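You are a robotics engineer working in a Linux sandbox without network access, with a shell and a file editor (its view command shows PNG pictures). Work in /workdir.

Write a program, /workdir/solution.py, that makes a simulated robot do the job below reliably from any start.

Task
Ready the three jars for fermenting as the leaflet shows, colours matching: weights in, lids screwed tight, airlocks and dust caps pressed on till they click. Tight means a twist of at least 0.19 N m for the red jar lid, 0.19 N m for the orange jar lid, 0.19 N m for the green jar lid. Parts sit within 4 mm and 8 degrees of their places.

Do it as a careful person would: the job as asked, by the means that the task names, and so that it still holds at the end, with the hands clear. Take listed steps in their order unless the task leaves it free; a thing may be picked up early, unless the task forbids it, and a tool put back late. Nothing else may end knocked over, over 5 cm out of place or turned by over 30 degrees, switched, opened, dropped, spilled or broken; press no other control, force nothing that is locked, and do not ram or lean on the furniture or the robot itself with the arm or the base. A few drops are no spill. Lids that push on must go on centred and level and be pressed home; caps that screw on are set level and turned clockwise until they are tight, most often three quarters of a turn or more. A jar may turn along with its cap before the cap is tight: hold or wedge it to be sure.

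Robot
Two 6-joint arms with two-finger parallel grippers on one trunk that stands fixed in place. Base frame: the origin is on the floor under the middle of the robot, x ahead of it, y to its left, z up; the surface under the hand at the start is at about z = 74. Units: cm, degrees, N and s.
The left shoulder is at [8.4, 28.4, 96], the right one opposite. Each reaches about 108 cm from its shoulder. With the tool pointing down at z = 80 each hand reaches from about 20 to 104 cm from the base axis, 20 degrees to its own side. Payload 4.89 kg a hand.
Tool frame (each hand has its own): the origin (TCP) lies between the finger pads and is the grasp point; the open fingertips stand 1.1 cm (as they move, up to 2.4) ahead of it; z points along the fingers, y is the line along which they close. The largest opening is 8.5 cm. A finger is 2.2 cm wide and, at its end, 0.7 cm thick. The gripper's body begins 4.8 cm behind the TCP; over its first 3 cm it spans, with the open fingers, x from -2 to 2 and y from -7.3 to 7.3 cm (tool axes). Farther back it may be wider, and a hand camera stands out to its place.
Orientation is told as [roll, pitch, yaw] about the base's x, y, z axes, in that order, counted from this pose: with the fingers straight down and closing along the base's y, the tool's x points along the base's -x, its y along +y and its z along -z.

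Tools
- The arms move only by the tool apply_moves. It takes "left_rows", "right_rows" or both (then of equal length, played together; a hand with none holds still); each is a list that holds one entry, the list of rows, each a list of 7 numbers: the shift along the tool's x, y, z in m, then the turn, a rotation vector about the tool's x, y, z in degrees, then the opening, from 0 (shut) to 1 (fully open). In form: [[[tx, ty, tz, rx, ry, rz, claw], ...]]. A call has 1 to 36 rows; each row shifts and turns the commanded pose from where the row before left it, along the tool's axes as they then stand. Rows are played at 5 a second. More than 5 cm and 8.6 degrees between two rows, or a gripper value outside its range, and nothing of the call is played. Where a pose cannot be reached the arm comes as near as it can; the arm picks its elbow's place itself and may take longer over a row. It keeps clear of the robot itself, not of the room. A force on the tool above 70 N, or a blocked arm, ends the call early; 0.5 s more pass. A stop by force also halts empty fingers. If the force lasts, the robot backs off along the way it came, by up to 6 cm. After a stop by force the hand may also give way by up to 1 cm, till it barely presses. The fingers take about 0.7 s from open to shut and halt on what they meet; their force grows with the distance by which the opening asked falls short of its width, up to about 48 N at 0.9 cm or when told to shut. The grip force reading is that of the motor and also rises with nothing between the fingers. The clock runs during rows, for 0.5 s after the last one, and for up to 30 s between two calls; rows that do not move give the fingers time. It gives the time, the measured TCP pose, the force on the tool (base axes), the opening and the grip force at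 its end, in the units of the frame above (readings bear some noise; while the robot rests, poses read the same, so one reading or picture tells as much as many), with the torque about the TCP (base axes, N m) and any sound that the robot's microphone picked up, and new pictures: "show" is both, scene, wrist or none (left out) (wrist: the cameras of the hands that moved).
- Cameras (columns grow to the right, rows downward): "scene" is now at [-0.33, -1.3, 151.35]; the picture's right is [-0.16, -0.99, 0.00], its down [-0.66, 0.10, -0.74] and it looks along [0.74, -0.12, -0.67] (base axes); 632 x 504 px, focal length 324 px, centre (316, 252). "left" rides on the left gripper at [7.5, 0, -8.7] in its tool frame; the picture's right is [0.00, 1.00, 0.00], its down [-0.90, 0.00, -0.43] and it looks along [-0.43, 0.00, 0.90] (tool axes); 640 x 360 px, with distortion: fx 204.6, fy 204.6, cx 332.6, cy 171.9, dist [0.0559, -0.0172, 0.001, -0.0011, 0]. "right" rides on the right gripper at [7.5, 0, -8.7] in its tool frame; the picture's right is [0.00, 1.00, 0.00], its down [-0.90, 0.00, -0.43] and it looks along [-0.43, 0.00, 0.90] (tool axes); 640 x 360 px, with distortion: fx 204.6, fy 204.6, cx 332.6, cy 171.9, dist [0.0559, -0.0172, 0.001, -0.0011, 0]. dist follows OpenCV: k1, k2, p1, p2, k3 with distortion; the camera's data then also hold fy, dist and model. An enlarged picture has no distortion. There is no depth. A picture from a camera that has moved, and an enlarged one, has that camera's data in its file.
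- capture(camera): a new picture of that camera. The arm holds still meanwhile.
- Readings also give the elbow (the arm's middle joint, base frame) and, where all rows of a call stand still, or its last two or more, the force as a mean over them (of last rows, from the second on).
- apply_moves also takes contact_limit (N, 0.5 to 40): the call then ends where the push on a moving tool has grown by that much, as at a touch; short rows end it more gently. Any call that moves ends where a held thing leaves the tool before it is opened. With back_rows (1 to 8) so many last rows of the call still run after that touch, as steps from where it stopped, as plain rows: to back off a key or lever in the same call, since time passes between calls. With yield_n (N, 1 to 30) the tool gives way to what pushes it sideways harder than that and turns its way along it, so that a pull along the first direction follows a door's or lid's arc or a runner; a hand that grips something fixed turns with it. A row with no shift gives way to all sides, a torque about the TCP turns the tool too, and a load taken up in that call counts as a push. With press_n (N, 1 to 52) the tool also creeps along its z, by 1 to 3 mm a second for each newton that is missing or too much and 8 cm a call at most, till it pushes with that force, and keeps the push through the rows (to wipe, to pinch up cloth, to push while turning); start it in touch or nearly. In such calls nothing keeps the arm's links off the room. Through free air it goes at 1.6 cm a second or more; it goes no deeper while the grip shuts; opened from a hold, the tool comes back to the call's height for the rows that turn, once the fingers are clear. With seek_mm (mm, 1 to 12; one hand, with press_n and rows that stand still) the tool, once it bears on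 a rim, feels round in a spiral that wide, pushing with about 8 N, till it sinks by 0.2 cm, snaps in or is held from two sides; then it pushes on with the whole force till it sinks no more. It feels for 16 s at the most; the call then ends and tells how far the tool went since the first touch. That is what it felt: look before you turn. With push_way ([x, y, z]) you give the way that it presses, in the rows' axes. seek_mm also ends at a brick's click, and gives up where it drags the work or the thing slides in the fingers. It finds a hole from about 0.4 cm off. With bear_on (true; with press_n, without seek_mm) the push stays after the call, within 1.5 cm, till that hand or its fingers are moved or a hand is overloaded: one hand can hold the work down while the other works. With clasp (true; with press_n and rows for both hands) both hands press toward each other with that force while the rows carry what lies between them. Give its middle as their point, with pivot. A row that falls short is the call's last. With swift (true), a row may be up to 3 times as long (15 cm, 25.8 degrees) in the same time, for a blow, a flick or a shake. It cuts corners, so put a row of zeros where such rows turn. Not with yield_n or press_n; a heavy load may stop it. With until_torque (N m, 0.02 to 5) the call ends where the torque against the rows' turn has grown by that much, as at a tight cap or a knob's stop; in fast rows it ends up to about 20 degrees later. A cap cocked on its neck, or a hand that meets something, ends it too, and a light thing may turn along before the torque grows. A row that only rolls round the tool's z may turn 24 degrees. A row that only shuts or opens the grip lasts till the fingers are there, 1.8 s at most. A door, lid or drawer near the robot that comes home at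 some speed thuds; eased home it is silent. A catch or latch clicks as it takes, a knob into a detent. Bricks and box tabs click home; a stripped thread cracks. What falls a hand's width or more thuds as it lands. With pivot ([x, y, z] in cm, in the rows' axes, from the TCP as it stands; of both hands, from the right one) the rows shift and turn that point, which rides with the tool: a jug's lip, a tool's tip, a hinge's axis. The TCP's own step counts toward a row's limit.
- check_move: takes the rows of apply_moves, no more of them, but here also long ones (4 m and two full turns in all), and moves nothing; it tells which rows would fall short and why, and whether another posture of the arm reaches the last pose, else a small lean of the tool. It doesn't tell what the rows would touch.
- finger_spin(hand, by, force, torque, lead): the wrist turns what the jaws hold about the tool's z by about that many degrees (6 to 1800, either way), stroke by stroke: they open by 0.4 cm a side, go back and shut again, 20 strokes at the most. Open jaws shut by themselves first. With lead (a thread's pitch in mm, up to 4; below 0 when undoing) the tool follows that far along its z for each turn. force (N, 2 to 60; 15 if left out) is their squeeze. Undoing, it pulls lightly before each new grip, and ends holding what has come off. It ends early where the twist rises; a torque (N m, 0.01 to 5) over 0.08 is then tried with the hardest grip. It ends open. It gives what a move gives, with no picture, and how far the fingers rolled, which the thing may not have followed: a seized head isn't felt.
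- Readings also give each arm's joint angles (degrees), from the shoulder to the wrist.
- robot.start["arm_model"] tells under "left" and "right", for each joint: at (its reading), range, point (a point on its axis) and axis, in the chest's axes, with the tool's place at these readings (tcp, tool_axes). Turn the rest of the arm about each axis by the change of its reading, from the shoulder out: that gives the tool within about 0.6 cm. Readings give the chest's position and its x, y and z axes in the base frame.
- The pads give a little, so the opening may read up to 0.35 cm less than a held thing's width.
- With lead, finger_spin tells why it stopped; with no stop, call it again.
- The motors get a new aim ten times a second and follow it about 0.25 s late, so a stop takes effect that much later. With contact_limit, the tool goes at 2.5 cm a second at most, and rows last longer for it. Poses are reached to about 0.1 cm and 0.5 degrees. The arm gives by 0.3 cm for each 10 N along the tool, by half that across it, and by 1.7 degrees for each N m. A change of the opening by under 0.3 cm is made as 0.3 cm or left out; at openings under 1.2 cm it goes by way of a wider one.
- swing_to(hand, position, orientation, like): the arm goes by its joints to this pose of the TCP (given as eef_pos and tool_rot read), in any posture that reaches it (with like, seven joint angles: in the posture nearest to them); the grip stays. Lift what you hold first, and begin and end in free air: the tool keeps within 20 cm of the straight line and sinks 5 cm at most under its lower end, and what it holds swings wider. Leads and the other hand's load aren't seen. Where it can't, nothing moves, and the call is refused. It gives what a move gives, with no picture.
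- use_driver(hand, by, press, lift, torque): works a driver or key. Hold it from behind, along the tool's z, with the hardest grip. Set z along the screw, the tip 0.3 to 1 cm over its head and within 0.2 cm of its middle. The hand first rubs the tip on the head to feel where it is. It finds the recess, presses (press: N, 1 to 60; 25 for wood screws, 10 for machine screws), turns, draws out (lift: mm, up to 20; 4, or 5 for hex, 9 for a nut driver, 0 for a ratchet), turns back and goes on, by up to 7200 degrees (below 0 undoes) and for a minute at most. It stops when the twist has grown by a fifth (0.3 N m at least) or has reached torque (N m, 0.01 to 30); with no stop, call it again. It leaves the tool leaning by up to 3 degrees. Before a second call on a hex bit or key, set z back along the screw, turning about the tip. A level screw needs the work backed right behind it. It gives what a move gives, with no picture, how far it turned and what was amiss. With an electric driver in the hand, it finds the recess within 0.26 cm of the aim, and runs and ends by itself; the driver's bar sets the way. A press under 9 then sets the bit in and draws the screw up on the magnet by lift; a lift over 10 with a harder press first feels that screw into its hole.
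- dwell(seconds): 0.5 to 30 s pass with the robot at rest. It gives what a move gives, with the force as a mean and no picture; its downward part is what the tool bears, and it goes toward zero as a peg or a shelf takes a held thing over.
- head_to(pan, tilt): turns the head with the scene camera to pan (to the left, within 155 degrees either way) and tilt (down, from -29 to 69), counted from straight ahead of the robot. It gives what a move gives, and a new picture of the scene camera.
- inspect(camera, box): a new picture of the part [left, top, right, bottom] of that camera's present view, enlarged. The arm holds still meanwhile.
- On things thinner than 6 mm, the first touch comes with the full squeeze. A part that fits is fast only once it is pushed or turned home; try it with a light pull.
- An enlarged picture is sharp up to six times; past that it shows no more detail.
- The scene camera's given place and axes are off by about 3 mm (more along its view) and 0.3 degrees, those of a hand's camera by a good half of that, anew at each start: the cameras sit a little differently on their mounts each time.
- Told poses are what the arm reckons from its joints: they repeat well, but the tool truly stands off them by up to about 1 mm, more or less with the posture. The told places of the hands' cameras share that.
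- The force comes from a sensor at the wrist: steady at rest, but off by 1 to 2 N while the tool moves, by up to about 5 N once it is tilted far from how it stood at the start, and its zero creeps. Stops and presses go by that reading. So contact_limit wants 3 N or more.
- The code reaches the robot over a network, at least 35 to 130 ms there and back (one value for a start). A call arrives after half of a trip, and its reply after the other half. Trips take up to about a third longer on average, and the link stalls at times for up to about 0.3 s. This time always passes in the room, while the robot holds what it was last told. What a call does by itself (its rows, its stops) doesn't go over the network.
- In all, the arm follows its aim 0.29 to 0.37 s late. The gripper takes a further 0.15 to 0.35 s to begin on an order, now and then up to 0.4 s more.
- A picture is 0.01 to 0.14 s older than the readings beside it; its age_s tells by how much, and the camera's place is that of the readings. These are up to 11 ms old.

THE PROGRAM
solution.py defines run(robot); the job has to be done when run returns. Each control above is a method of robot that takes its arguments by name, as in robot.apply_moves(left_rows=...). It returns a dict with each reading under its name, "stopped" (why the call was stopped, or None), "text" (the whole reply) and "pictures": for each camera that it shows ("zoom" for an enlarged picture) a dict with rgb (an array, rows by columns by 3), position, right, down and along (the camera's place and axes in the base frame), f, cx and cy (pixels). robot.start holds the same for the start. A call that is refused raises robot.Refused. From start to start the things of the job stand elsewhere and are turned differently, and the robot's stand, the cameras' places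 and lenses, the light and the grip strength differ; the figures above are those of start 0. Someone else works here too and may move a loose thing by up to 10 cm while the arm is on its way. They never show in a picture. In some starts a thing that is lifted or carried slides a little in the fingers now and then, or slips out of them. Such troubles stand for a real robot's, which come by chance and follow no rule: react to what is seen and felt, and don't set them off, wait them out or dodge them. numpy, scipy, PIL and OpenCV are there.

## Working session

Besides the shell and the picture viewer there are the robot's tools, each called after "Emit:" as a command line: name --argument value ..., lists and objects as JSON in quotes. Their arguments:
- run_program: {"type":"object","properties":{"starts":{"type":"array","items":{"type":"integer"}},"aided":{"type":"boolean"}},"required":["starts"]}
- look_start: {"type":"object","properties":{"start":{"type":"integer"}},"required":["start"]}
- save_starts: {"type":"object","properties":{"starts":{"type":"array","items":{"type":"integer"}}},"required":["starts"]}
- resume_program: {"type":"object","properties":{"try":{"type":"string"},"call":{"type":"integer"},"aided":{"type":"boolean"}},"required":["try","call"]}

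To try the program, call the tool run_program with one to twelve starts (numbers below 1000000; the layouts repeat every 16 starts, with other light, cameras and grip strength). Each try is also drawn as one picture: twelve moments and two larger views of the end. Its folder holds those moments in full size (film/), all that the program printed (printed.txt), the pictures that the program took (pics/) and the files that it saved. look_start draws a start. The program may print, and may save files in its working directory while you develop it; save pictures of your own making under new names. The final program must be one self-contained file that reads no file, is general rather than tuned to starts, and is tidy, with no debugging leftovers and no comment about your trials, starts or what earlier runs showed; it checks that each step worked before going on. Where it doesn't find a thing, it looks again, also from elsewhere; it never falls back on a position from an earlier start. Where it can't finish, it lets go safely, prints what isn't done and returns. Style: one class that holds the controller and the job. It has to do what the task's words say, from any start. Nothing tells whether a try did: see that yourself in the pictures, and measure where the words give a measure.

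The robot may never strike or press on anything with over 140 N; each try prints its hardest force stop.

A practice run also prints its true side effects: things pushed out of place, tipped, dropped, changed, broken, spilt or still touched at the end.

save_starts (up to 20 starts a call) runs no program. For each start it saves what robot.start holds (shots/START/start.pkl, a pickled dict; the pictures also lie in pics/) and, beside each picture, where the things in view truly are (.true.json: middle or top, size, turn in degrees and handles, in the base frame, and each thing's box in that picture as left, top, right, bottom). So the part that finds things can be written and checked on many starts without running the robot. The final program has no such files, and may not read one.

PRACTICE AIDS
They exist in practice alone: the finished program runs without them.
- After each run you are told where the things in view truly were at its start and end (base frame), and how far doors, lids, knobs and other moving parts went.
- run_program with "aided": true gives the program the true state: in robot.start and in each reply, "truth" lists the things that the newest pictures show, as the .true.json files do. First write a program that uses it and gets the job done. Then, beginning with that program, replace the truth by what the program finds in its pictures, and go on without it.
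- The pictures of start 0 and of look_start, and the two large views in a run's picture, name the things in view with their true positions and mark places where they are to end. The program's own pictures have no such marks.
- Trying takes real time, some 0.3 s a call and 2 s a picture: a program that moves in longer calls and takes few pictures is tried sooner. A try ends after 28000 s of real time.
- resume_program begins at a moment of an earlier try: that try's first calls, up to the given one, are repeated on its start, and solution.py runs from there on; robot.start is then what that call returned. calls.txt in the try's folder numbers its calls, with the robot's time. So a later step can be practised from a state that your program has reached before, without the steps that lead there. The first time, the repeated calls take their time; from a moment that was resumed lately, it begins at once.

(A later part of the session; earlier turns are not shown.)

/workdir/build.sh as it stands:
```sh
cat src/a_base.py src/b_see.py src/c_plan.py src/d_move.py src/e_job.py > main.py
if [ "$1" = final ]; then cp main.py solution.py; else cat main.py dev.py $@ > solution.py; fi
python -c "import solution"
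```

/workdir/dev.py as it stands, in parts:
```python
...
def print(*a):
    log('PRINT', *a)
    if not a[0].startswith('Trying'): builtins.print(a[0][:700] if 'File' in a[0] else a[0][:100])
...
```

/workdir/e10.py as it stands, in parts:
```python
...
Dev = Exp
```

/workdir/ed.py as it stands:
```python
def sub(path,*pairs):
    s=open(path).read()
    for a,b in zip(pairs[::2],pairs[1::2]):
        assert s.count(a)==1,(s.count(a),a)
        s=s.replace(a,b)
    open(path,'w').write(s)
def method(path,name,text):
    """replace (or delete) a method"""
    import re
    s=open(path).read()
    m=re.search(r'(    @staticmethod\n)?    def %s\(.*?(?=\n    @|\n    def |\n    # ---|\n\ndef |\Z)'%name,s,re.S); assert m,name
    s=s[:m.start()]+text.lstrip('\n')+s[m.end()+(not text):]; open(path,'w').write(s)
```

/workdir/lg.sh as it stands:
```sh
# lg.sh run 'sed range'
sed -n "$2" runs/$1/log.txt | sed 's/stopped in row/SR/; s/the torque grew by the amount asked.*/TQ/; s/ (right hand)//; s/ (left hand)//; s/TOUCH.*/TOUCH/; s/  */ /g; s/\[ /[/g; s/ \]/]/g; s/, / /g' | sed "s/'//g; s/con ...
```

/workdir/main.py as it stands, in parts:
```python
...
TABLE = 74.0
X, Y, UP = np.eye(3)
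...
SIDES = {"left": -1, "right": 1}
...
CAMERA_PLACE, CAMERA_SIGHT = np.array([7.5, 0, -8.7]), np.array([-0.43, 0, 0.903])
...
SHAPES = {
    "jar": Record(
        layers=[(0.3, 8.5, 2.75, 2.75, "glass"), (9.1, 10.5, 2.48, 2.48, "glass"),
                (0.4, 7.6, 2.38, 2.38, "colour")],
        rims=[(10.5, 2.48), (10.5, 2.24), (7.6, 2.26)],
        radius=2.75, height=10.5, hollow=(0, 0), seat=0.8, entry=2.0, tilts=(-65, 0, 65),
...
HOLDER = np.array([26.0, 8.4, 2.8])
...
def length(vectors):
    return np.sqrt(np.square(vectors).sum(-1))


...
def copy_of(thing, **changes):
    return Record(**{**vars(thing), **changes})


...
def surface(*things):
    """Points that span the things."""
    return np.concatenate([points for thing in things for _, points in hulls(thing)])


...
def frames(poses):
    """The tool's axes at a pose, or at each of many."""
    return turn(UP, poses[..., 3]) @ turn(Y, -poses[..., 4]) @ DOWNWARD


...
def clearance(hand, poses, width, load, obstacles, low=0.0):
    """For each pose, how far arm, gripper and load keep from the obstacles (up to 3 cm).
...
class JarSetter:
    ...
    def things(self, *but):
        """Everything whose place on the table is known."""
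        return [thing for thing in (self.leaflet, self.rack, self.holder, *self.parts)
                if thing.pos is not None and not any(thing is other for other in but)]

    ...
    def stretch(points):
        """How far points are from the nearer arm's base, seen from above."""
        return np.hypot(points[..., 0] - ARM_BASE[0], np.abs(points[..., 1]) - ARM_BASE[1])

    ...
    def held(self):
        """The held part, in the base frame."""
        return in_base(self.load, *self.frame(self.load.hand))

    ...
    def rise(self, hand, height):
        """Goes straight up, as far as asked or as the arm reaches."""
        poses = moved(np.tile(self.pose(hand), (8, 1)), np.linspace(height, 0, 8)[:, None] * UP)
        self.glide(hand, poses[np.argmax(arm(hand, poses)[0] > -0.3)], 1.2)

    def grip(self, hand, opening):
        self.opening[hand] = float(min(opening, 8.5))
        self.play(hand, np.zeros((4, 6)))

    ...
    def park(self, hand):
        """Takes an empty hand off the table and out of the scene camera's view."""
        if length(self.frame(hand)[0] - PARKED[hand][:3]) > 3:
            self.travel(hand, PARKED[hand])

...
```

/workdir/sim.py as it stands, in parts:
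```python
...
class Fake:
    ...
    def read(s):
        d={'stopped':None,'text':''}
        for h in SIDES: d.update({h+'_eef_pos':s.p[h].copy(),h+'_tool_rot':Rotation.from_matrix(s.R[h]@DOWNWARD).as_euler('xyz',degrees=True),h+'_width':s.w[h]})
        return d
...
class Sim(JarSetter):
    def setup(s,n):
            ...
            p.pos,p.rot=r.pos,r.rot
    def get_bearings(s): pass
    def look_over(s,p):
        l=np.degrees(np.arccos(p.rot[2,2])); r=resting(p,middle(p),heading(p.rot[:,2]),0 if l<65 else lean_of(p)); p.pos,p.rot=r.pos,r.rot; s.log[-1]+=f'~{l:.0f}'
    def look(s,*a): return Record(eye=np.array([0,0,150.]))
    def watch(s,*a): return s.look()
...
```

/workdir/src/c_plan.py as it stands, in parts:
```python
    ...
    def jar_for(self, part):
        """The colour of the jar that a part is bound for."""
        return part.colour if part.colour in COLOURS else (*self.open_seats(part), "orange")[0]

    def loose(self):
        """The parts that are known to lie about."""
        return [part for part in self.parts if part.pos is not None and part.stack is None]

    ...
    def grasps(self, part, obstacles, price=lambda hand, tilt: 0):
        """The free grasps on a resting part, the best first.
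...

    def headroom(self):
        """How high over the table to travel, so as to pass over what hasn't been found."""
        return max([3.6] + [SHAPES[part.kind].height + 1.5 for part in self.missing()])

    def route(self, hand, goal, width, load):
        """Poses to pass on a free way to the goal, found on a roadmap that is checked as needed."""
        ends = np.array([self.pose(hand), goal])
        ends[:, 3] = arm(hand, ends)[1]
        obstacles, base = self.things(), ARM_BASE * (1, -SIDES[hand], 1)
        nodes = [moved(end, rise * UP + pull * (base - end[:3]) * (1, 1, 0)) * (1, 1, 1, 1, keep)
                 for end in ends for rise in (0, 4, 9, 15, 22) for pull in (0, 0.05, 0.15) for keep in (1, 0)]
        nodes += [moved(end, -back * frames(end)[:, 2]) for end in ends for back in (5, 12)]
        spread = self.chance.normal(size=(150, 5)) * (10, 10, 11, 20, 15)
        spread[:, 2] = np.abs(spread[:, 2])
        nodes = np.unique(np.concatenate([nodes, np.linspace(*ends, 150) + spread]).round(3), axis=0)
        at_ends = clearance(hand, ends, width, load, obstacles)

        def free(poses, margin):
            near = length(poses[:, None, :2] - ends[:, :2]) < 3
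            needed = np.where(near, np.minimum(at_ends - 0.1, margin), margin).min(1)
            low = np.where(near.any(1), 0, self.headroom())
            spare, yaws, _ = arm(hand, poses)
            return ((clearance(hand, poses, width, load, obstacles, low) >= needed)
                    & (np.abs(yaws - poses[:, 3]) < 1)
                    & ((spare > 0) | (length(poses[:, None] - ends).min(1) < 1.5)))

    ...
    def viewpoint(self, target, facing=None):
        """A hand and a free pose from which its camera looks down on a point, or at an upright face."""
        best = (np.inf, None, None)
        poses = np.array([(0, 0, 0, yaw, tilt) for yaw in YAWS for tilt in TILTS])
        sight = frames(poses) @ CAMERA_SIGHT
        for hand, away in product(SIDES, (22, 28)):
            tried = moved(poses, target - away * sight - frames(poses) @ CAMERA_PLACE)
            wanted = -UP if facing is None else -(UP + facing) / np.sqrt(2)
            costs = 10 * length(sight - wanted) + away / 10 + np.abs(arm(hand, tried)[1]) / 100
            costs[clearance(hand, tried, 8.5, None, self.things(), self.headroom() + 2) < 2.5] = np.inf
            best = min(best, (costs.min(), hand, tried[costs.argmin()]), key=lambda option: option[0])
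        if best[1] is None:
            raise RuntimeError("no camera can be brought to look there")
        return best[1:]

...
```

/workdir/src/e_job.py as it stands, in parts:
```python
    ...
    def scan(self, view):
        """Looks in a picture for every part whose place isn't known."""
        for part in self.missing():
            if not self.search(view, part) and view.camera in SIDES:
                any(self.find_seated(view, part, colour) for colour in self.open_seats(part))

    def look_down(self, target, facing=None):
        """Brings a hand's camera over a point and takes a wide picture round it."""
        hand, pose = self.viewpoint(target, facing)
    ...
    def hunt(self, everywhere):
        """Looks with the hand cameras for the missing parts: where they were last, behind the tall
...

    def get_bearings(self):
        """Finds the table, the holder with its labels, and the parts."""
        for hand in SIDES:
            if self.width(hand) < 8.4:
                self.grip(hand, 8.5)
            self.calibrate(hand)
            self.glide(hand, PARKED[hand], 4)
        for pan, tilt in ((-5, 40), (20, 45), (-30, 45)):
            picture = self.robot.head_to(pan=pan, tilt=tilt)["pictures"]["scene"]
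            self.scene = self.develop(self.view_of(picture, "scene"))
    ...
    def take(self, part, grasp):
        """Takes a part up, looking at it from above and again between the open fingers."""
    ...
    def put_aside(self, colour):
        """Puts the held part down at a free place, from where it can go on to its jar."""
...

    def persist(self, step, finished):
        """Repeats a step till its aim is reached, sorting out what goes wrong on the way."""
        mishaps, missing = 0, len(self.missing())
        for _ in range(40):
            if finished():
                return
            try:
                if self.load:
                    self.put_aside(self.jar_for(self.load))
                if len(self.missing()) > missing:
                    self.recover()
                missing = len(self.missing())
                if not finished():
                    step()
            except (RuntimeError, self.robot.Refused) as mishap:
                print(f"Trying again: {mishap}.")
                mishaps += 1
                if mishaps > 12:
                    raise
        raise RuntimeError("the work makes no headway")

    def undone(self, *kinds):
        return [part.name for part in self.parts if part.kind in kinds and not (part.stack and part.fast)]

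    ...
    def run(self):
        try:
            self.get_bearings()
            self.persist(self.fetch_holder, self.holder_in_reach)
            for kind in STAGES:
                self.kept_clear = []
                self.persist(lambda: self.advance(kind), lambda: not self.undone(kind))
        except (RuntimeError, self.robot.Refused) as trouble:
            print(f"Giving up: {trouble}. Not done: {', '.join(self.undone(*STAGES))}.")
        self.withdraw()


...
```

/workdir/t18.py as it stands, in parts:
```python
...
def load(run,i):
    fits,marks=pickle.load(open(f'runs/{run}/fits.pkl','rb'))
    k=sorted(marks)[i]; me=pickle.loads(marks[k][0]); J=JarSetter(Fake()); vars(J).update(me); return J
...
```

```bash
cd /workdir; grep -n "TAKE\|PRINT\|ASIDE\|MOUNT" runs/022_start69/log.txt | sed 's/  */ /g' | cut -c1-150 | head -14; grep -n PRINT runs/022_start{70,74,76,77,56}/log.txt; n=$(grep -n "TAKE red jar" runs/022_start69/log.txt | head -1 | cut -d: -f1); ./lg.sh 022_start69 "$((n-4)),$((n+30))p" 220
```

```text
10:TAKE orange jar [69.17 3.58 79.25] right [69.17 3.58 82.42 0. 0. ] open 8.3 cost 3.2 direct True
20:MOUNT orange jar orange
32:TAKE red jar [ 70.22 -10.37 79.25] right [ 70.22 -10.37 82.42 -0. 0. ] open 8.3 cost 3.9 direct True
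36:PRINT Trying again: the red jar is no longer where it was.
50:TAKE green jar [75.51 23.77 79.25] right [75.31 23.65 82.39 30. 15. ] open 8.3 cost 6.4 direct True
61:MOUNT green jar green
176:PRINT Trying again: a jar was missing.
273:PRINT Trying again: a jar was missing.
374:PRINT Trying again: a jar was missing.
479:PRINT Trying again: a jar was missing.
572:PRINT Trying again: a jar was missing.
664:PRINT Trying again: a jar was missing.
755:PRINT Trying again: a jar was missing.
845:PRINT Trying again: a jar was missing.
runs/022_start70/log.txt:128:PRINT Trying again: the first weight slipped out of the fingers.
runs/022_start74/log.txt:452:PRINT Trying again: the red cap doesn't lie as the grasp was planned.
runs/022_start76/log.txt:483:PRINT Trying again: the orange cap doesn't lie as the grasp was planned.
runs/022_start77/log.txt:327:PRINT Trying again: the red airlock doesn't lie as the grasp was planned.
runs/022_start56/log.txt:191:PRINT Trying again: the third weight doesn't lie as the grasp was planned.
 #22 t36.9 grip r n4 [86.56 -16.36 83.2 0.3 -0.1] F [0.1 -0.3 0.2] M [0.05 0.02 0.04] w 6.91 0.0 
 #23 t38.6 glide r n5 [86.56 -16.32 88.67 0.3 -0.1] F [-0.4 -0.1 -0.4] M [0.02 -0.06 0.01] w 6.91 0.0 
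 fit10 z9 find_seated orange jar q1.04 d[-0.04 -0. -0.17] err [-0.02 -0.03 0.08] tilt 0.0/0 
ADVANCE jar call 24
TAKE red jar [70.22 -10.37 79.25] right [70.22 -10.37 82.42 -0. 0.] open 8.3 cost 3.9 direct True
 #25 t41.5 travel r n8 [70.22 -10.32 87.89 -0.2 -0.] F [0.7 -0.3 0.1] M [0.05 0.08 0.03] w 8.32 0.1 
 fit11 z10 refind red jar q0.12 d[-0. 0.02 0.01] err [-9.89 -1603.54 6079.76] tilt 0.0/96 
 fit12 z10 refind red jar q0.23 d[-0.06 -0.25 -0.] err [-8.06 -1602.1 6079.75] tilt 0.0/96 
PRINT Trying again: the red jar is no longer where it was.
 #28 t46.0 travel r n18 [48.02 -58. 107.99 -0.2 -0.1] F [0.1 0.3 0.2] M [-0.04 0.02 0.0] w 8.32 0.0 
 #32 t50.8 travel r n18 [74.42 -10.28 90.53 0.2 -29.8] F [0.0 -0.6 0.6] M [0.08 -0.01 -0.05] w 8.32 0.1 
 fit13 z15 find_seated red jar q0.00 d[0. 0. 0.] err [6.52 -1601.03 6080.75] tilt 0.0/96 
 #34 t53.0 travel r n7 [78.1 -21.6 90.58 0.2 -29.8] F [0.2 0.0 0.0] M [-0.01 0.09 -0.02] w 8.32 0.1 
 fit14 z16 find_seated red jar q0.00 d[0. 0. 0.] err [6.52 -1601.03 6080.75] tilt 0.0/96 
 #36 t57.5 travel r n18 [92.05 -40.48 90.56 74.65 -29.9] F [-0.5 -0.1 0.2] M [0.0 0.01 0.02] w 8.32 0.0 
 fit15 z17 find_seated red jar q0.00 d[0. 0. 0.] err [6.52 -1601.03 6080.75] tilt 0.0/96 
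 #38 t65.2 travel r n33 [89.39 -20.83 90.66 -74.95 -29.7] F [0.8 0.0 0.4] M [-0.04 0.05 0.09] w 8.32 0.1 
 fit16 z18 find_seated red jar q0.25 d[0.07 -0.08 -0.04] err [6.59 -1601.11 6080.71] tilt 0.0/96 
 #40 t69.6 travel r n18 [48.05 -58.05 107.87 -0.2 -0.] F [0.7 -0.2 -0.2] M [0.04 0.12 0.03] w 8.32 0.1 
 #41 t73.3 travel l n15 [84.07 28.6 90.65 44.9 -29.9] F [-0.8 -1.4 0.5] M [0.17 -0.1 -0.01] w 8.53 0.1 
 fit17 z19 find_seated red jar q0.00 d[0. 0. 0.] err [6.52 -1601.03 6080.75] tilt 0.0/96 
ADVANCE jar call 42
TAKE green jar [75.51 23.77 79.25] right [75.31 23.65 82.39 30. 15.] open 8.3 cost 6.4 direct True
 #43 t77.4 travel l n15 [48.03 53.94 108.09 0.4 -0.3] F [0.5 -0.5 0.4] M [0.07 0.07 -0.01] w 8.53 0.0 
 #44 t83.3 travel r n26 [74.9 23.69 87.68 30.25 14.9] F [-0.2 -0.4 0.2] M [0.04 -0.04 0.05] w 8.32 0.1 
 fit18 z20 refind green jar q0.83 d[0.03 -0.04 0.01] err [-0.06 0.02 0.06] tilt 0.0/0 
 fit19 z20 refind green jar q0.84 d[0.03 -0.04 0.02] err [-0.06 0.02 0.07] tilt 0.0/0 
 #46 t84.3 glide r n1 [75.31 23.63 86.91 30.15 14.9] F [0.5 0.3 -0.1] M [-0.05 0.04 0.05] w 8.32 0.0 
 #47 t87.3 glide r n11 [75.33 23.59 82.36 30.18 15.3] F [0.5 0.1 0.7] M [-0.02 0.07 0.05] w 8.32 0.0 {cl: 5} 
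 fit20 z21 refind green jar q0.95 d[-0. -0.02 0.02] err [-0.06 0.01 0.07] tilt 0.0/0 
 fit21 z21 refind green jar q0.95 d[-0. -0.02 0.02] err [-0.06 0.01 0.07] tilt 0.0/0 
 #49 t89.7 grip r n4 [75.33 23.59 82.36 30.08 15.2] F [-0.3 0.0 1.2] M [-0.04 0.06 0.07] w 5.44 42.3 
 #50 t91.4 glide r n5 [75.38 23.66 87.85 30.08 15.2] F [0.5 -0.3 -3.5] M [0.04 0.05 0.06] w 5.44 42.6 
MOUNT green jar green
 #51 t99.9 travel r n35 [87.2 -27.56 87.53 -75.2 15.6] F [0.3 0.1 -2.6] M [0.0 0.09 0.03] w 5.44 42.3 
```

View /workdir/runs/022_start69/film.png

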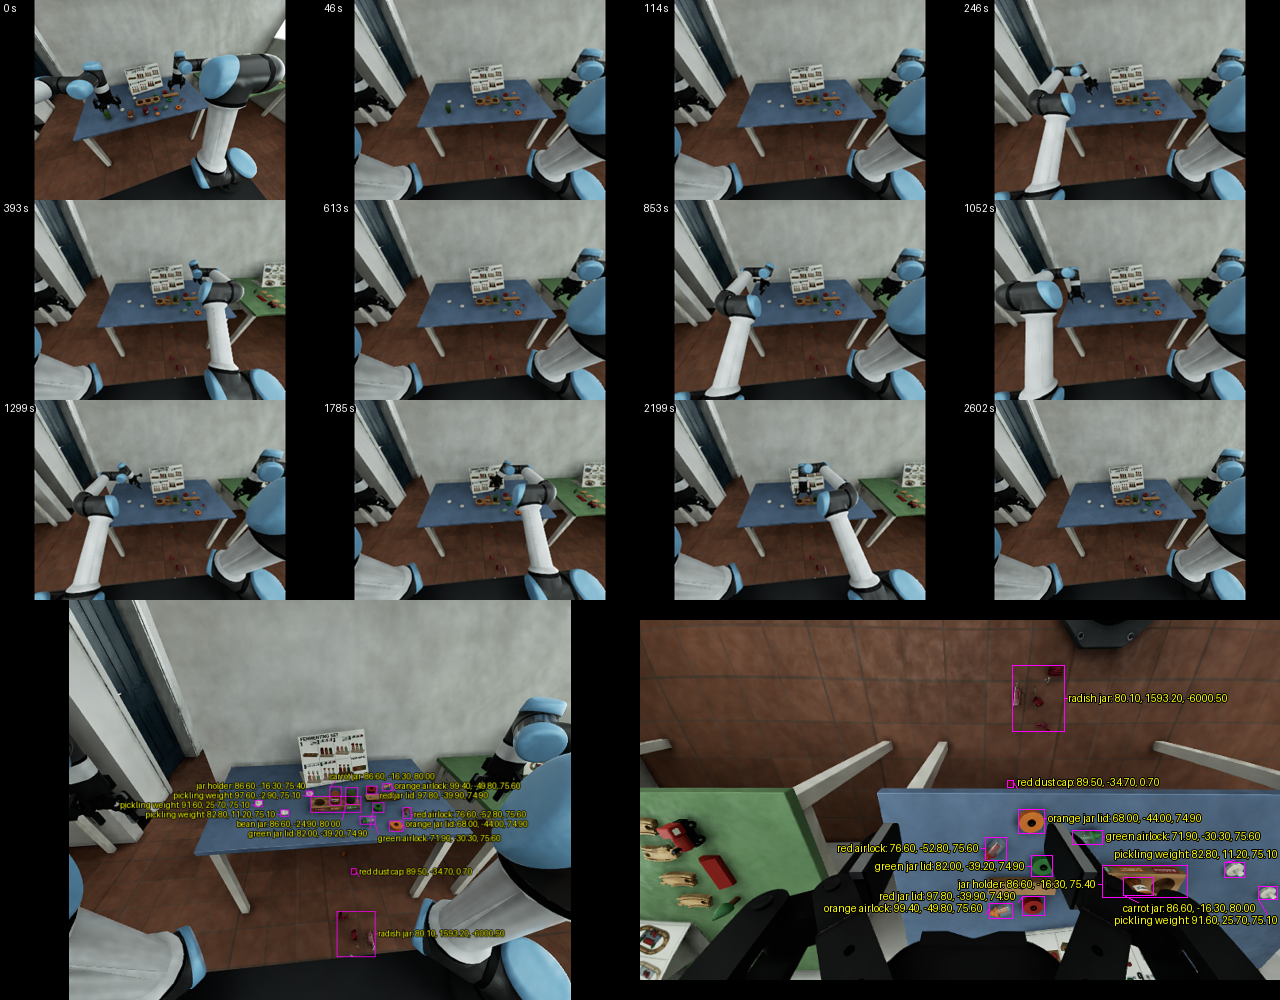

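```bash
cd /workdir && ./lg.sh 022_start69 "1,28p" 260; ls runs/022_start69/pics | head -20; head -24 runs/022_start69/calls.txt | cut -c1-150; python - <<'EOF'
import pickle
fits,marks=pickle.load(open('runs/022_start69/fits.pkl','rb'))
for f in fits[:12]: print(f['n'],[(t['name'],t['centre'],t['tilt']) for t in f['truth'] if t['name'] in('radish jar','red dust cap','orange dust cap')])
EOF
```

```text
 #2 t3.0 glide l n11 [47.96 54.07 107.94 -0. 0.1] F [0.3 -0.9 0.6] M [0.14 0.02 0.0] w 8.53 0.0 
 #4 t5.4 glide r n8 [47.91 -58.02 107.98 0. 0.2] F [0.1 0.1 -0.1] M [-0.02 0.03 0.02] w 8.53 0.2 
votes -1.4066666666666667
 #9 t13.4 travel r n19 [88.45 -19.79 84.54 -59.8 -30.] F [0.3 -0.6 0.5] M [0.04 -0.02 0.01] w 8.53 0.1 
 fit0 z5 refind holder q0.98 d[-0.2 0.12 -0.04] err [0.06 -0.01 -0.04] tilt 0.0/0 
 fit1 z5 refind holder q0.98 d[-0.05 -0.14 -0.04] err [0.06 -0.01 -0.04] tilt 0.0/0 
votes 0.0
cam {scene: array([-0.2  0.12 0.]) left: array([-0.16 0.07 0.1]) right: array([0.02 -0.03 -0.05])} missing []
ADVANCE jar call 10
TAKE orange jar [69.17 3.58 79.25] right [69.17 3.58 82.42 0. 0.] open 8.3 cost 3.2 direct True
 #11 t18.5 travel r n17 [69.25 3.58 87.94 -0.2 0.1] F [0.5 -0.6 -0.2] M [0.1 0.05 0.03] w 8.53 0.0 
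 fit2 z6 refind orange jar q0.93 d[0.04 0.01 0.04] err [0.01 -0.01 0.09] tilt 0.0/0 
 fit3 z6 refind orange jar q0.93 d[-0.12 0. 0.03] err [0.02 -0.01 0.08] tilt 0.0/0 
 #13 t19.6 glide r n1 [69.27 3.59 86.91 -0.2 -0.] F [0.0 0.7 0.5] M [-0.11 -0.01 0.03] w 8.53 0.0 
 #14 t22.3 glide r n10 [69.11 3.61 82.36 0.3 -0.1] F [0.2 0.2 0.5] M [-0.02 0.02 0.05] w 8.53 0.0 {cl: 5} 
 fit4 z7 refind orange jar q0.88 d[-0.04 -0.01 0.01] err [-0.03 -0.02 0.06] tilt 0.0/0 
 fit5 z7 refind orange jar q0.93 d[0.13 -0. 0.01] err [-0.03 -0.02 0.06] tilt 0.0/0 
 #16 t24.5 grip r n4 [69.13 3.6 82.37 0.3 -0.1] F [0.5 0.3 0.1] M [-0.01 0.01 0.03] w 5.47 42.7 
 #17 t26.2 glide r n5 [69.1 3.58 87.83 0.3 -0.1] F [0.0 0.0 -3.7] M [-0.01 0.01 0.0] w 5.47 42.8 
MOUNT orange jar orange
 #18 t29.2 travel r n11 [89.31 -16.35 87.34 -0.2 -0.2] F [-0.2 0.4 -2.9] M [-0.06 0.0 0.01] w 5.47 42.0 heard: crash thud thud thud thud
 fit6 z8 check_load orange jar q0.88 d[0.04 0.01 -0.01] err [-0.01 0.06 0.01] tilt 0.1/1 prior err [-0.05 0.06 0.02] tilt 0.1/1
 fit7 z8 check_load orange jar q0.87 d[0. 0.01 -0.01] err [-0.05 0.06 0.01] tilt 0.6/1 prior err [-0.05 0.06 0.02] tilt 0.1/1
 fit8 z8 check_load orange jar q0.87 d[0. 0.01 -0.01] err [-0.05 0.06 0.01] tilt 0.6/1 prior err [-0.05 0.06 0.02] tilt 0.1/1
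 fit9 z8 find_seat holder q0.95 d[0.26 -0.01 -0.04] err [0.02 -0.03 -0.04] tilt 0.0/0 
 #20 t30.9 glide r n4 [86.53 -16.35 85.9 0.3 -0.1] F [0.6 0.1 -3.1] M [-0.02 0.09 0.02] w 5.47 42.0 
 #21 t35.0 insert r n17 [86.56 -16.36 83.2 0.3 -0.1] F [-0.1 -0.1 -1.4] M [0.01 -0.02 0.03] w 5.47 42.2 {cl: 3.5} SR 17: TOUCH
 #22 t36.9 grip r n4 [86.56 -16.36 83.2 0.3 -0.1] F [0.1 -0.3 0.2] M [0.05 0.02 0.04] w 6.91 0.0 
000_left.json
000_left.png
000_right.json
000_right.png
000_scene.json
000_scene.png
001_zoom.json
001_zoom.png
003_zoom.json
003_zoom.png
006_scene.json
006_scene.png
007_zoom.json
007_zoom.png
008_zoom.json
008_zoom.png
009_zoom.json
009_zoom.png
012_zoom.json
012_zoom.png
1 0.1 s inspect
2 3.0 s apply_moves
3 3.1 s inspect
4 5.4 s apply_moves
5 6.6 s head_to
6 6.8 s inspect
7 6.8 s inspect
8 6.9 s inspect
9 13.4 s apply_moves
10 13.5 s inspect
11 18.5 s apply_moves
12 18.6 s inspect
13 19.6 s apply_moves
14 22.3 s apply_moves
15 22.3 s inspect
16 24.5 s apply_moves
17 26.2 s apply_moves
18 29.2 s apply_moves
19 29.2 s inspect
20 30.9 s apply_moves
21 35.0 s apply_moves
22 36.9 s apply_moves
23 38.6 s apply_moves
24 38.7 s inspect
10 [('radish jar', [70.2, -10.4, 79.2], 0), ('red dust cap', [73.7, -21.5, 74.7], 0), ('orange dust cap', [66.4, -21.1, 74.7], 0)]
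10 [('radish jar', [70.2, -10.4, 79.2], 0), ('red dust cap', [73.7, -21.5, 74.7], 0), ('orange dust cap', [66.4, -21.1, 74.7], 0)]
12 [('radish jar', [77.2, -6.5, 79.2], 0), ('red dust cap', [73.7, -21.5, 74.7], 0), ('orange dust cap', [66.4, -21.1, 74.7], 0)]
12 [('radish jar', [77.2, -6.5, 79.2], 0), ('red dust cap', [73.7, -21.5, 74.7], 0), ('orange dust cap', [66.4, -21.1, 74.7], 0)]
15 [('radish jar', [77.2, -6.5, 79.2], 0), ('red dust cap', [73.7, -21.5, 74.7], 0), ('orange dust cap', [66.4, -21.1, 74.7], 0)]
15 [('radish jar', [77.2, -6.5, 79.2], 0), ('red dust cap', [73.7, -21.5, 74.7], 0), ('orange dust cap', [66.4, -21.1, 74.7], 0)]
19 [('radish jar', [80.1, 1593.2, -6000.5], 96), ('red dust cap', [89.5, -34.7, 0.7], 0), ('orange dust cap', [103.9, -29.3, 4.1], 144)]
19 [('radish jar', [80.1, 1593.2, -6000.5], 96), ('red dust cap', [89.5, -34.7, 0.7], 0), ('orange dust cap', [103.9, -29.3, 4.1], 144)]
19 [('radish jar', [80.1, 1593.2, -6000.5], 96), ('red dust cap', [89.5, -34.7, 0.7], 0), ('orange dust cap', [103.9, -29.3, 4.1], 144)]
19 [('radish jar', [80.1, 1593.2, -6000.5], 96), ('red dust cap', [89.5, -34.7, 0.7], 0), ('orange dust cap', [103.9, -29.3, 4.1], 144)]
24 [('radish jar', [80.1, 1593.2, -6000.5], 96), ('red dust cap', [89.5, -34.7, 0.7], 0), ('orange dust cap', [106.3, -30.0, 0.7], 180)]
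26 [('radish jar', [80.1, 1593.2, -6000.5], 96), ('red dust cap', [89.5, -34.7, 0.7], 0), ('orange dust cap', [106.3, -30.0, 0.7], 180)]
```

```bash
cd /workdir; cat > t20.py <<'EOF'
import glob,re,pickle,numpy as np
for f in sorted(glob.glob('runs/02[0-9]*/fits.pkl')+glob.glob('runs/01[346]*/fits.pkl')):
    try: d=pickle.load(open(f,'rb'))
    except Exception as e: continue
    fits=d[0] if isinstance(d,tuple) else d
    L=open(f.replace('fits.pkl','log.txt')).read().split('\n'); last={}
    for x in fits:
        for t in x['truth']:
            if 'weight' in t['name']: continue
            c=np.array(t['centre'])
            if t['name'] in last:
                n0,c0=last[t['name']]
                if 3<np.hypot(*(c-c0)[:2])<11 and abs(c[2]-c0[2])<.15:
                    ev=[];on=False;ctx=''
                    for l in L:
                        m=re.match(r'  #(\d+) \S+ (\w+)',l)
                        if l.startswith(('TAKE','MOUNT','ASIDE')): ctx=' '.join(l.split()[:3])
                        if m and n0<int(m[1])<=x['n']: ev.append(f"{m[2]}({ctx})")
                    print(f.split('/')[1],t['name'],c0[:2],(c-c0)[:2].round(1),ev[-3:])
            last[t['name']]=(x['n'],c)
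EOF
python t20.py | cut -c1-200
```

```text
013_start20 bean jar [77.8 30.1] [ 2.  -6.3] ['travel(TAKE green jar)', 'travel(TAKE green jar)']
013_start27 jar holder [89.7 -0.7] [-4.9  2.5] ['glide()', 'grip()', 'glide()']
014_start18 bean jar [83.6 21.4] [0.8 7.7] ['travel(TAKE green jar)', 'travel(TAKE green jar)']
014_start19 green airlock [ 97.5 -27.8] [-1.  -9.2] ['travel(TAKE green airlock)']
014_start20 red airlock [ 99.3 -41.7] [-0.9  3.7] ['travel(MOUNT red airlock)', 'travel(MOUNT red airlock)', 'travel(MOUNT red airlock)']
014_start22 jar holder [91.6 -5.1] [-5.1  0. ] ['glide(ASIDE green cap)', 'grip(ASIDE green cap)', 'glide(ASIDE green cap)']
014_start23 jar holder [90.2 -7. ] [-3.4  1.1] ['glide()', 'grip()', 'glide()']
014_start27 jar holder [89.7 -0.7] [-5.3  1.5] ['glide()', 'grip()', 'glide()']
016_start30 bean jar [ 76.7 -14.9] [-0.4 -7.3] ['travel(TAKE green jar)']
016_start41 radish jar [102.5   5.3] [-5.8  7.9] ['travel(TAKE red jar)', 'travel(TAKE red jar)']
016_start42 green dust cap [ 75. -15.] [-6.2  3.9] ['travel(TAKE green cap)', 'travel(TAKE green cap)']
016_start43 jar holder [89.7 -0.7] [-5.5  1.4] ['glide()', 'grip()', 'glide()']
020_start52 orange jar lid [ 70.2 -35.2] [ 0.9 -9. ] ['travel(TAKE orange lid)']
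020_start54 jar holder [91.6 -5.1] [-5.  -0.1] ['glide(ASIDE green cap)', 'grip(ASIDE green cap)', 'glide(ASIDE green cap)']
020_start55 jar holder [90.2 -7. ] [-3.6  1.9] ['glide()', 'grip()', 'glide()']
021_start56 red airlock [97.2 -4.9] [-0.3 -6.9] ['travel(TAKE red airlock)', 'travel(TAKE red airlock)']
021_start59 jar holder [89.7 -0.7] [-5.5  1.4] ['glide()', 'grip()', 'glide()']
021_start60 carrot jar [85.3  3. ] [-2.9  6.9] ['travel(TAKE orange jar)']
021_start60 green dust cap [73.9 -8.1] [-2.1  2.7] ['travel(MOUNT first weight)', 'travel(MOUNT first weight)', 'travel(MOUNT first weight)']
021_start61 red airlock [105.8 -53.9] [ 2.9 -9. ] ['travel(TAKE red airlock)']
021_start63 jar holder [87.  5.] [-2.7 -4.2] ['glide(ASIDE orange lid)', 'travel(ASIDE orange lid)', 'travel(ASIDE orange lid)']
021_start71 jar holder [90.2 -7. ] [-3.4  0.5] ['glide(ASIDE third weight)', 'grip(ASIDE third weight)', 'glide(ASIDE third weight)']
022_start69 radish jar [ 70.2 -10.4] [7.  3.9] ['travel(TAKE orange jar)']
022_start70 jar holder [91.6 -5.1] [-5.  -0.1] ['glide(ASIDE green cap)', 'grip(ASIDE green cap)', 'glide(ASIDE green cap)']
022_start74 red dust cap [ 66.5 -12.4] [7.9 5.3] ['travel(TAKE red cap)', 'travel(TAKE red cap)']
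022_start75 jar holder [89.7 -0.7] [-4.9  2.4] ['glide()', 'grip()', 'glide()']
022_start76 orange dust cap [ 82.5 -34.9] [-6.2  6.3] ['travel(TAKE orange cap)']
```

```bash
cd /workdir && cat e10.py; cat > e13.py <<'EOF'

def _run(s):
    s.get_bearings()
    for k,p in enumerate(sorted([p for p in s.loose() if p.kind=='jar'],key=lambda p:s.stretch(p.pos))[:2]):
        g=copy_of(s.grasps(p,s.things(p))[0],direct=True); s.take(p,g)
        s.rise(g.hand,(7.5,10)[k]); z=s.held().pos[2]-TABLE; s.load=None; s.grip(g.hand,8.5)
        builtins.print(p.name,'dropped from',round(z,1),[l for l in s.state['text'].split('\n') if 'heard' in l]); s.robot.dwell(seconds=3)
Dev.run=_run
EOF
./build.sh e13.py
```

```text
class Exp(Dev):
    todo = None
    def advance(s, kind):
        if s.todo is None:
            n = int(s.robot.start['pictures']['scene']['rgb'].sum()) % 5
            s.todo = [[('jar', 20, 5.2)], [('jar', 20, 5.2)], [('lid', 80, 4.5)], [('cap', 80, 4.5)], [('cap', 45, 2.2)]][n]
        if s.todo and s.todo[0][0] == kind and len(s.undone(kind)) < 3 and all(p.fast for p in s.parts if p.stack):
            _, tilt, h = s.todo.pop()
            for part in s.loose():
                G = part.kind == kind and s.grasps(part, s.things(part), lambda hand, t: 0 if t == -45 else None)
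                if G:
                    s.take(part, copy_of(G[0], direct=False)); hand = G[0].hand
                    spots = s.table_spots(19); spots = spots[s.stretch(spots) < 98]; room = np.min([distance(t, spots + UP) for t in s.things()], 0)
                    for spot in spots[np.argsort(-room)]:
                        W = s.releases(hand, s.load, spot + h * UP, tilt, 2, 0, s.things()) or s.releases(hand, s.load, spot + (h + 3) * UP, tilt - 8, 2, 0, s.things())
                        if W: break
                    s.travel(hand, W[0].look); s.glide(hand, W[0].pose, contact_limit=5); s.let_go(2.5, 7)
                    part.last_seen, part.tumbled = spot, True; print(f'DROP {part.name} {tilt} {spot}')
                    raise RuntimeError('dropped')
        return super().advance(kind)
Dev = Exp
```

Emit:
run_program --starts '[2,10,13]' --aided true

```text
start 2: the program ran to its end; ended at 56 s after 31 calls; force stops 0; side effects: none; picture: runs/023_start2/film.png
truly, at the start (base frame, cm): jar holder middle [86.0, -11.0, 75.4], turned -88.0 degrees; radish jar middle [90.5, 37.1, 79.2], turned -107.0 degrees; pickling weight middle [95.7, 9.6, 75.1], turned 44.0 degrees; carrot jar middle [93.0, 20.3, 79.2], turned -133.0 degrees; pickling weight middle [69.1, 13.1, 75.1], turned -27.0 degrees; bean jar middle [83.6, 21.4, 79.2], turned 116.0 degrees; pickling weight middle [71.3, 24.0, 75.1], turned 47.0 degrees; red jar lid middle [67.5, -45.0, 74.9], turned 40.0 degrees; red airlock middle [95.4, -7.1, 75.6], turned -121.0 degrees; red dust cap middle [65.6, -14.2, 74.7], turned 175.0 degrees; orange jar lid middle [80.8, -32.0, 74.9], turned -115.0 degrees; orange airlock middle [71.8, -36.0, 75.6], turned -179.0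 degrees; orange dust cap middle [73.2, -11.3, 74.7], turned -173.0 degrees; green jar lid middle [86.4, -54.8, 74.9], turned -68.0 degrees; green airlock middle [99.9, -45.3, 75.6], turned 156.0 degrees; green dust cap middle [76.2, 4.0, 74.7], turned 131.0 degrees
truly, at the end (base frame, cm): jar holder middle [86.0, -11.0, 75.4], turned -88.0 degrees; radish jar middle [90.5, 36.9, 79.2], turned -106.0 degrees; pickling weight middle [95.7, 9.6, 75.1], turned 44.0 degrees; carrot jar middle [93.0, 20.3, 79.2], turned -133.0 degrees; pickling weight middle [69.1, 13.1, 75.1], turned -27.0 degrees; bean jar middle [83.5, 21.4, 79.2], turned 114.0 degrees; pickling weight middle [71.3, 24.0, 75.1], turned 47.0 degrees; red jar lid middle [67.5, -45.0, 74.9], turned 40.0 degrees; red airlock middle [95.4, -7.1, 75.6], turned -121.0 degrees; red dust cap middle [65.6, -14.2, 74.7], turned 175.0 degrees; orange jar lid middle [80.8, -32.0, 74.9], turned -115.0 degrees; orange airlock middle [71.8, -36.0, 75.6], turned -179.0 degrees; orange dust cap middle [73.2, -11.3, 74.7], turned -173.0 degrees; green jar lid middle [86.4, -54.8, 74.9], turned -68.0 degrees; green airlock middle [99.9, -45.3, 75.6], turned 156.0 degrees; green dust cap middle [76.2, 4.0, 74.7], turned 131.0 degrees
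green jar dropped from 12.9 ['heard: thud']
red jar dropped from 15.4 ['heard: thud']
real 64s cpu 3s mishaps 0 slips 0 {'red': '', 'orange': '', 'green': ''}

start 10: the program ran to its end; ended at 57 s after 32 calls; force stops 0; side effects: none; picture: runs/023_start10/film.png
truly, at the start (base frame, cm): jar holder middle [85.6, -4.4, 75.4], turned -89.0 degrees; radish jar middle [81.5, 31.9, 79.2], turned 137.0 degrees; pickling weight middle [66.7, -1.7, 75.1], turned 55.0 degrees; carrot jar middle [70.6, 19.7, 79.2], turned 125.0 degrees; pickling weight middle [100.0, 25.3, 75.1], turned -119.0 degrees; bean jar middle [86.3, 19.6, 79.2], turned -73.0 degrees; pickling weight middle [66.4, 8.5, 75.1], turned -94.0 degrees; red jar lid middle [70.8, -48.8, 74.9], turned -91.0 degrees; red airlock middle [81.4, -26.3, 75.6], turned 110.0 degrees; red dust cap middle [66.5, -12.4, 74.7], turned -152.0 degrees; orange jar lid middle [97.6, 2.6, 74.9], turned 111.0 degrees; orange airlock middle [68.0, -31.6, 75.6], turned 170.0 degrees; orange dust cap middle [69.3, -22.7, 74.7], turned -103.0 degrees; green jar lid middle [79.1, -41.4, 74.9], turned 176.0 degrees; green airlock middle [75.8, -6.1, 75.6], turned -9.0 degrees; green dust cap middle [94.7, -17.5, 74.7], turned -133.0 degrees
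truly, at the end (base frame, cm): jar holder middle [85.6, -4.4, 75.4], turned -89.0 degrees; radish jar middle [85.3, 42.8, 76.8], turned 160.0 degrees; pickling weight middle [66.7, -1.7, 75.1], turned 55.0 degrees; carrot jar middle [70.1, 19.9, 79.2], turned 125.0 degrees; pickling weight middle [100.0, 25.3, 75.1], turned -119.0 degrees; bean jar middle [86.3, 19.6, 79.2], turned -73.0 degrees; pickling weight middle [66.4, 8.5, 75.1], turned -94.0 degrees; red jar lid middle [70.8, -48.8, 74.9], turned -91.0 degrees; red airlock middle [81.4, -26.3, 75.6], turned 110.0 degrees; red dust cap middle [66.5, -12.4, 74.7], turned -152.0 degrees; orange jar lid middle [97.6, 2.6, 74.9], turned 111.0 degrees; orange airlock middle [68.0, -31.6, 75.6], turned 170.0 degrees; orange dust cap middle [69.3, -22.7, 74.7], turned -103.0 degrees; green jar lid middle [79.1, -41.4, 74.9], turned 176.0 degrees; green airlock middle [75.8, -6.1, 75.6], turned -9.0 degrees; green dust cap middle [94.7, -17.5, 74.7], turned -133.0 degrees
orange jar dropped from 13.0 ['heard: thud']
red jar dropped from 15.5 ['heard: thud']
real 64s cpu 3s mishaps 0 slips 0 {'red': '', 'orange': '', 'green': ''}

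start 13: the program ran to its end; ended at 56 s after 31 calls; force stops 0; side effects: none; picture: runs/023_start13/film.png
truly, at the start (base frame, cm): jar holder middle [87.0, -15.0, 75.4], turned -90.0 degrees; radish jar middle [94.8, 16.1, 79.2], turned 21.0 degrees; pickling weight middle [71.7, -2.9, 75.1], turned -136.0 degrees; carrot jar middle [72.3, 20.4, 79.2], turned -8.0 degrees; pickling weight middle [82.3, 5.8, 75.1], turned -87.0 degrees; bean jar middle [85.9, 14.6, 79.2], turned -124.0 degrees; pickling weight middle [74.0, 32.2, 75.1], turned 16.0 degrees; red jar lid middle [90.3, -57.1, 74.9], turned -5.0 degrees; red airlock middle [105.8, -53.9, 75.6], turned 169.0 degrees; red dust cap middle [67.7, -32.2, 74.7], turned 180.0 degrees; orange jar lid middle [75.7, -30.6, 74.9], turned 119.0 degrees; orange airlock middle [70.3, -41.0, 75.6], turned 84.0 degrees; orange dust cap middle [77.1, -16.3, 74.7], turned 75.0 degrees; green jar lid middle [82.3, -45.3, 74.9], turned -27.0 degrees; green airlock middle [96.4, -18.1, 75.6], turned -44.0 degrees; green dust cap middle [68.7, -10.9, 74.7], turned 159.0 degrees
truly, at the end (base frame, cm): jar holder middle [87.0, -15.0, 75.4], turned -90.0 degrees; radish jar middle [94.8, 16.1, 79.2], turned 21.0 degrees; pickling weight middle [71.7, -2.9, 75.1], turned -136.0 degrees; carrot jar middle [75.3, 9.8, 76.8], turned 15.0 degrees; pickling weight middle [82.3, 5.8, 75.1], turned -87.0 degrees; bean jar middle [81.7, 25.9, 76.8], turned -160.0 degrees; pickling weight middle [74.0, 32.2, 75.1], turned 16.0 degrees; red jar lid middle [90.3, -57.1, 74.9], turned -5.0 degrees; red airlock middle [105.8, -53.9, 75.6], turned 169.0 degrees; red dust cap middle [67.7, -32.2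, 74.7], turned 180.0 degrees; orange jar lid middle [75.7, -30.6, 74.9], turned 119.0 degrees; orange airlock middle [70.3, -41.0, 75.6], turned 84.0 degrees; orange dust cap middle [77.1, -16.3, 74.7], turned 75.0 degrees; green jar lid middle [82.3, -45.3, 74.9], turned -27.0 degrees; green airlock middle [96.4, -18.1, 75.6], turned -44.0 degrees; green dust cap middle [68.7, -10.9, 74.7], turned 159.0 degrees
orange jar dropped from 13.0 ['heard: thud']
green jar dropped from 15.5 ['heard: thud']
real 64s cpu 3s mishaps 0 slips 0 {'red': '', 'orange': '', 'green': ''}
```

```bash
cd /workdir && cat > /tmp/p3.py <<'EOF'
from ed import *
method('src/c_plan.py','headroom','''
    def headroom(self):
        """How high over the table to travel, so as to pass over any loose thing wherever it is."""
        heights = [surface(part)[:, 2].max() - TABLE for part in self.loose()]
        heights += [SHAPES[part.kind].height for part in self.missing()]
        return max(heights + [HOLDER[2]]) + 1.2
''')
sub('src/c_plan.py','''            near = length(poses[:, None, :2] - ends[:, :2]) < 3
            needed = np.where(near, np.minimum(at_ends - 0.1, margin), margin).min(1)
            low = np.where(near.any(1), 0, self.headroom())
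''','''            away = length(poses[:, None, :2] - ends[:, :2])
            needed = np.where(away < 3, np.minimum(at_ends - 0.1, margin), margin).min(1)
            low = np.interp(away.min(1), (2, 3, 5), (0, 4, headroom))
''','''        at_ends = clearance(hand, ends, width, load, obstacles)
''','''        at_ends, headroom = clearance(hand, ends, width, load, obstacles), self.headroom()
''')
sub('src/e_job.py','''            for part in self.missing():
                part.tumbled = True
            self.recover()
            self.hunt(everywhere=True)
            raise RuntimeError(f"a {kind} was missing")
''','''            return self.seek(kind)
''','''    def get_bearings(self):
''','''    def seek(self, kind):
        """Looks all over the table, and in every posture, for the missing parts of a kind."""
        for part in self.missing():
            part.tumbled = True
        for _ in range(3):
            self.recover()
            self.hunt(everywhere=True)
            if all(part.kind != kind for part in self.missing()):
                return
        raise LookupError(f"one {kind} is nowhere to be seen")

    def get_bearings(self):
''','''        except (RuntimeError, self.robot.Refused) as trouble:
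''','''        except (RuntimeError, LookupError, self.robot.Refused) as trouble:
''')
method('src/e_job.py','persist','''
    def persist(self, step, finished):
        """Repeats a step till its aim is reached, looking round afresh after each mishap."""
        mishaps, unsure = 0, False
        for _ in range(40):
            if finished():
                return
            try:
                if self.load:
                    self.put_aside(self.jar_for(self.load))
                if unsure:
                    self.recover()
                missing = len(self.missing())
                if not finished():
                    step()
                unsure = len(self.missing()) > missing
            except (RuntimeError, self.robot.Refused) as mishap:
                mishaps, unsure = mishaps + 1, True
                if mishaps > 12:
                    raise
                print(f"Trying again: {mishap}.")
        raise RuntimeError("the work makes no headway")
''')
sub('sim.py','''    def get_bearings(s): pass
''','''    def get_bearings(s): pass
    def recover(s):
        for h in SIDES: s.park(h)
''')
EOF
PYTHONPATH=. python /tmp/p3.py && ./build.sh && (python sim.py -b $(seq 0 27) > o1.txt 2>&1 & python sim.py -b $(seq 28 55) > o2.txt 2>&1; wait; cat o1.txt o2.txt | cut -c1-300 | uniq -c | sed 's/^ *1 //; s/cpu[0-9]* sim//' | paste -sd' ')
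```

```text
0 OK 493 ops17  1 OK 522 ops19  2 OK 529 ops18  3 OK 400 ops15  4 OK 446 ops16  5 OK 489 ops18  6 OK 551 ops20  7 OK 480 ops16  8 OK 569 ops20  9 OK 434 ops16  10 OK 506 ops17  11 OK 478 ops16  12 OK 533 ops19  13 OK 493 ops17  14 OK 464 ops18  15 OK 544 ops18  16 OK 499 ops17  17 OK 469 ops16  18 OK 476 ops18  19 OK 494 ops18  20 OK 460 ops17  21 OK 584 ops20  22 OK 508 ops18  23 OK 515 ops18  24 OK 493 ops18  25 OK 422 ops16  26 OK 469 ops17  27 OK 466 ops16  28 OK 543 ops19  29 OK 465 ops18  30 OK 499 ops18  31 OK 445 ops15  32 OK 500 ops18  33 OK 525 ops19  34 OK 482 ops17  35 OK 478 ops18  36 OK 477 ops17  37 OK 524 ops18  38 OK 436 ops16  39 OK 471 ops17  40 OK 582 ops20  41 OK 548 ops19  42 OK 504 ops17  43 OK 483 ops18  44 OK 457 ops17  45 OK 477 ops17  46 OK 465 ops16  47 OK 500 ops18  48 OK 493 ops18  49 OK 506 ops18  50 OK 478 ops17  51 OK 514 ops18  52 OK 518 ops18  53 OK 511 ops19  54 OK 494 ops19  55 OK 499 ops17 
```

```bash
cd /workdir && cat > t21.py <<'EOF'
from sim import *
for n in (3,6,8,11):
    J=Sim(Fake()); J.setup(n); out=[]
    for t in [J.holder]+[p for p in J.parts if J.stretch(p.pos)>96]:
        try:
            h,p=J.viewpoint(t.pos*(1,1,0)+TABLE*UP); R=frames(p); eye=p[:3]+R@CAMERA_PLACE
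            out.append(f"{t.name}@{J.stretch(t.pos):.0f}: d{length(eye-t.pos):.0f} obl{np.degrees(np.arccos(-(R@CAMERA_SIGHT)[2].clip(-1,1))):.0f}")
        except RuntimeError: out.append(t.name+' NONE')
    across = J.holder.rot[:, 1] * -np.sign(J.holder.rot[0, 1])
    for f in (across,-across):
        h,p=J.viewpoint(J.holder.pos,f); out.append(f'face {-(frames(p)@CAMERA_SIGHT)@f:.2f}')
    print(n,round(J.headroom(),1),out)
EOF
python t21.py; TUMBLE=1 python sim.py -b $(seq 0 15) | grep -v "^Trying" | cut -c1-110
```

```text
3 11.7 ['holder@84: d28 obl4', 'red jar@104: d28 obl4', 'face 0.43', 'face 0.42']
6 11.7 ['holder@93: d28 obl4', 'face 0.43', 'face 0.18']
8 11.7 ['holder@90: d28 obl4', 'red airlock@98: d26 obl4', 'second weight@98: d28 obl4', 'face 0.43', 'face 0.18']
11 11.7 ['holder@93: d28 obl4', 'orange lid@98: d28 obl4', 'face 0.42', 'face 0.21']
Giving up: no hand can get at the red jar. Not done: red jar, red lid, orange lid, green lid, red cap, orange 
0 FAIL cpu2 sim58 ops2 oJ:l0(4) gJ:r0(5)~90~90~90~90~90~90~90~90~90~90~90~90~90
1 OK cpu10 sim583 ops21 
2 OK cpu8 sim561 ops19 
3 OK cpu6 sim462 ops17 
4 OK cpu7 sim536 ops20 
Giving up: no hand can get at the first weight. Not done: red lid, orange lid, green lid, red cap, orange cap,
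5 FAIL cpu180 sim184 ops7 oJ:r0(3) gJ:r15(6) rJ:r-30(11) sW:l0(14)>[80,8] sW:r0(3) tW:l0(14)>[80,8] tW:r0(4)~1
6 OK cpu15 sim613 ops22 
7 OK cpu24 sim547 ops19 
8 OK cpu14 sim597 ops21 
9 OK cpu8 sim549 ops20 
10 OK cpu8 sim525 ops18 
11 OK cpu9 sim540 ops19 
12 OK cpu10 sim604 ops21 
13 OK cpu9 sim558 ops20 
14 OK cpu15 sim523 ops20 
15 OK cpu14 sim613 ops21 
```

```bash
cd /workdir && python - <<'EOF'
from ed import *
sub('src/c_plan.py','product(SIDES, (22, 28))','product(SIDES, (22, 28, 36))')
EOF
./build.sh && python t21.py
```

```text
3 11.7 ['holder@84: d28 obl4', 'red jar@104: d28 obl4', 'face 0.65', 'face 0.42']
6 11.7 ['holder@93: d28 obl4', 'face 0.65', 'face 0.18']
8 11.7 ['holder@90: d28 obl4', 'red airlock@98: d26 obl4', 'second weight@98: d28 obl4', 'face 0.65', 'face 0.18']
11 11.7 ['holder@93: d28 obl4', 'orange lid@98: d28 obl4', 'face 0.65', 'face 0.21']
```

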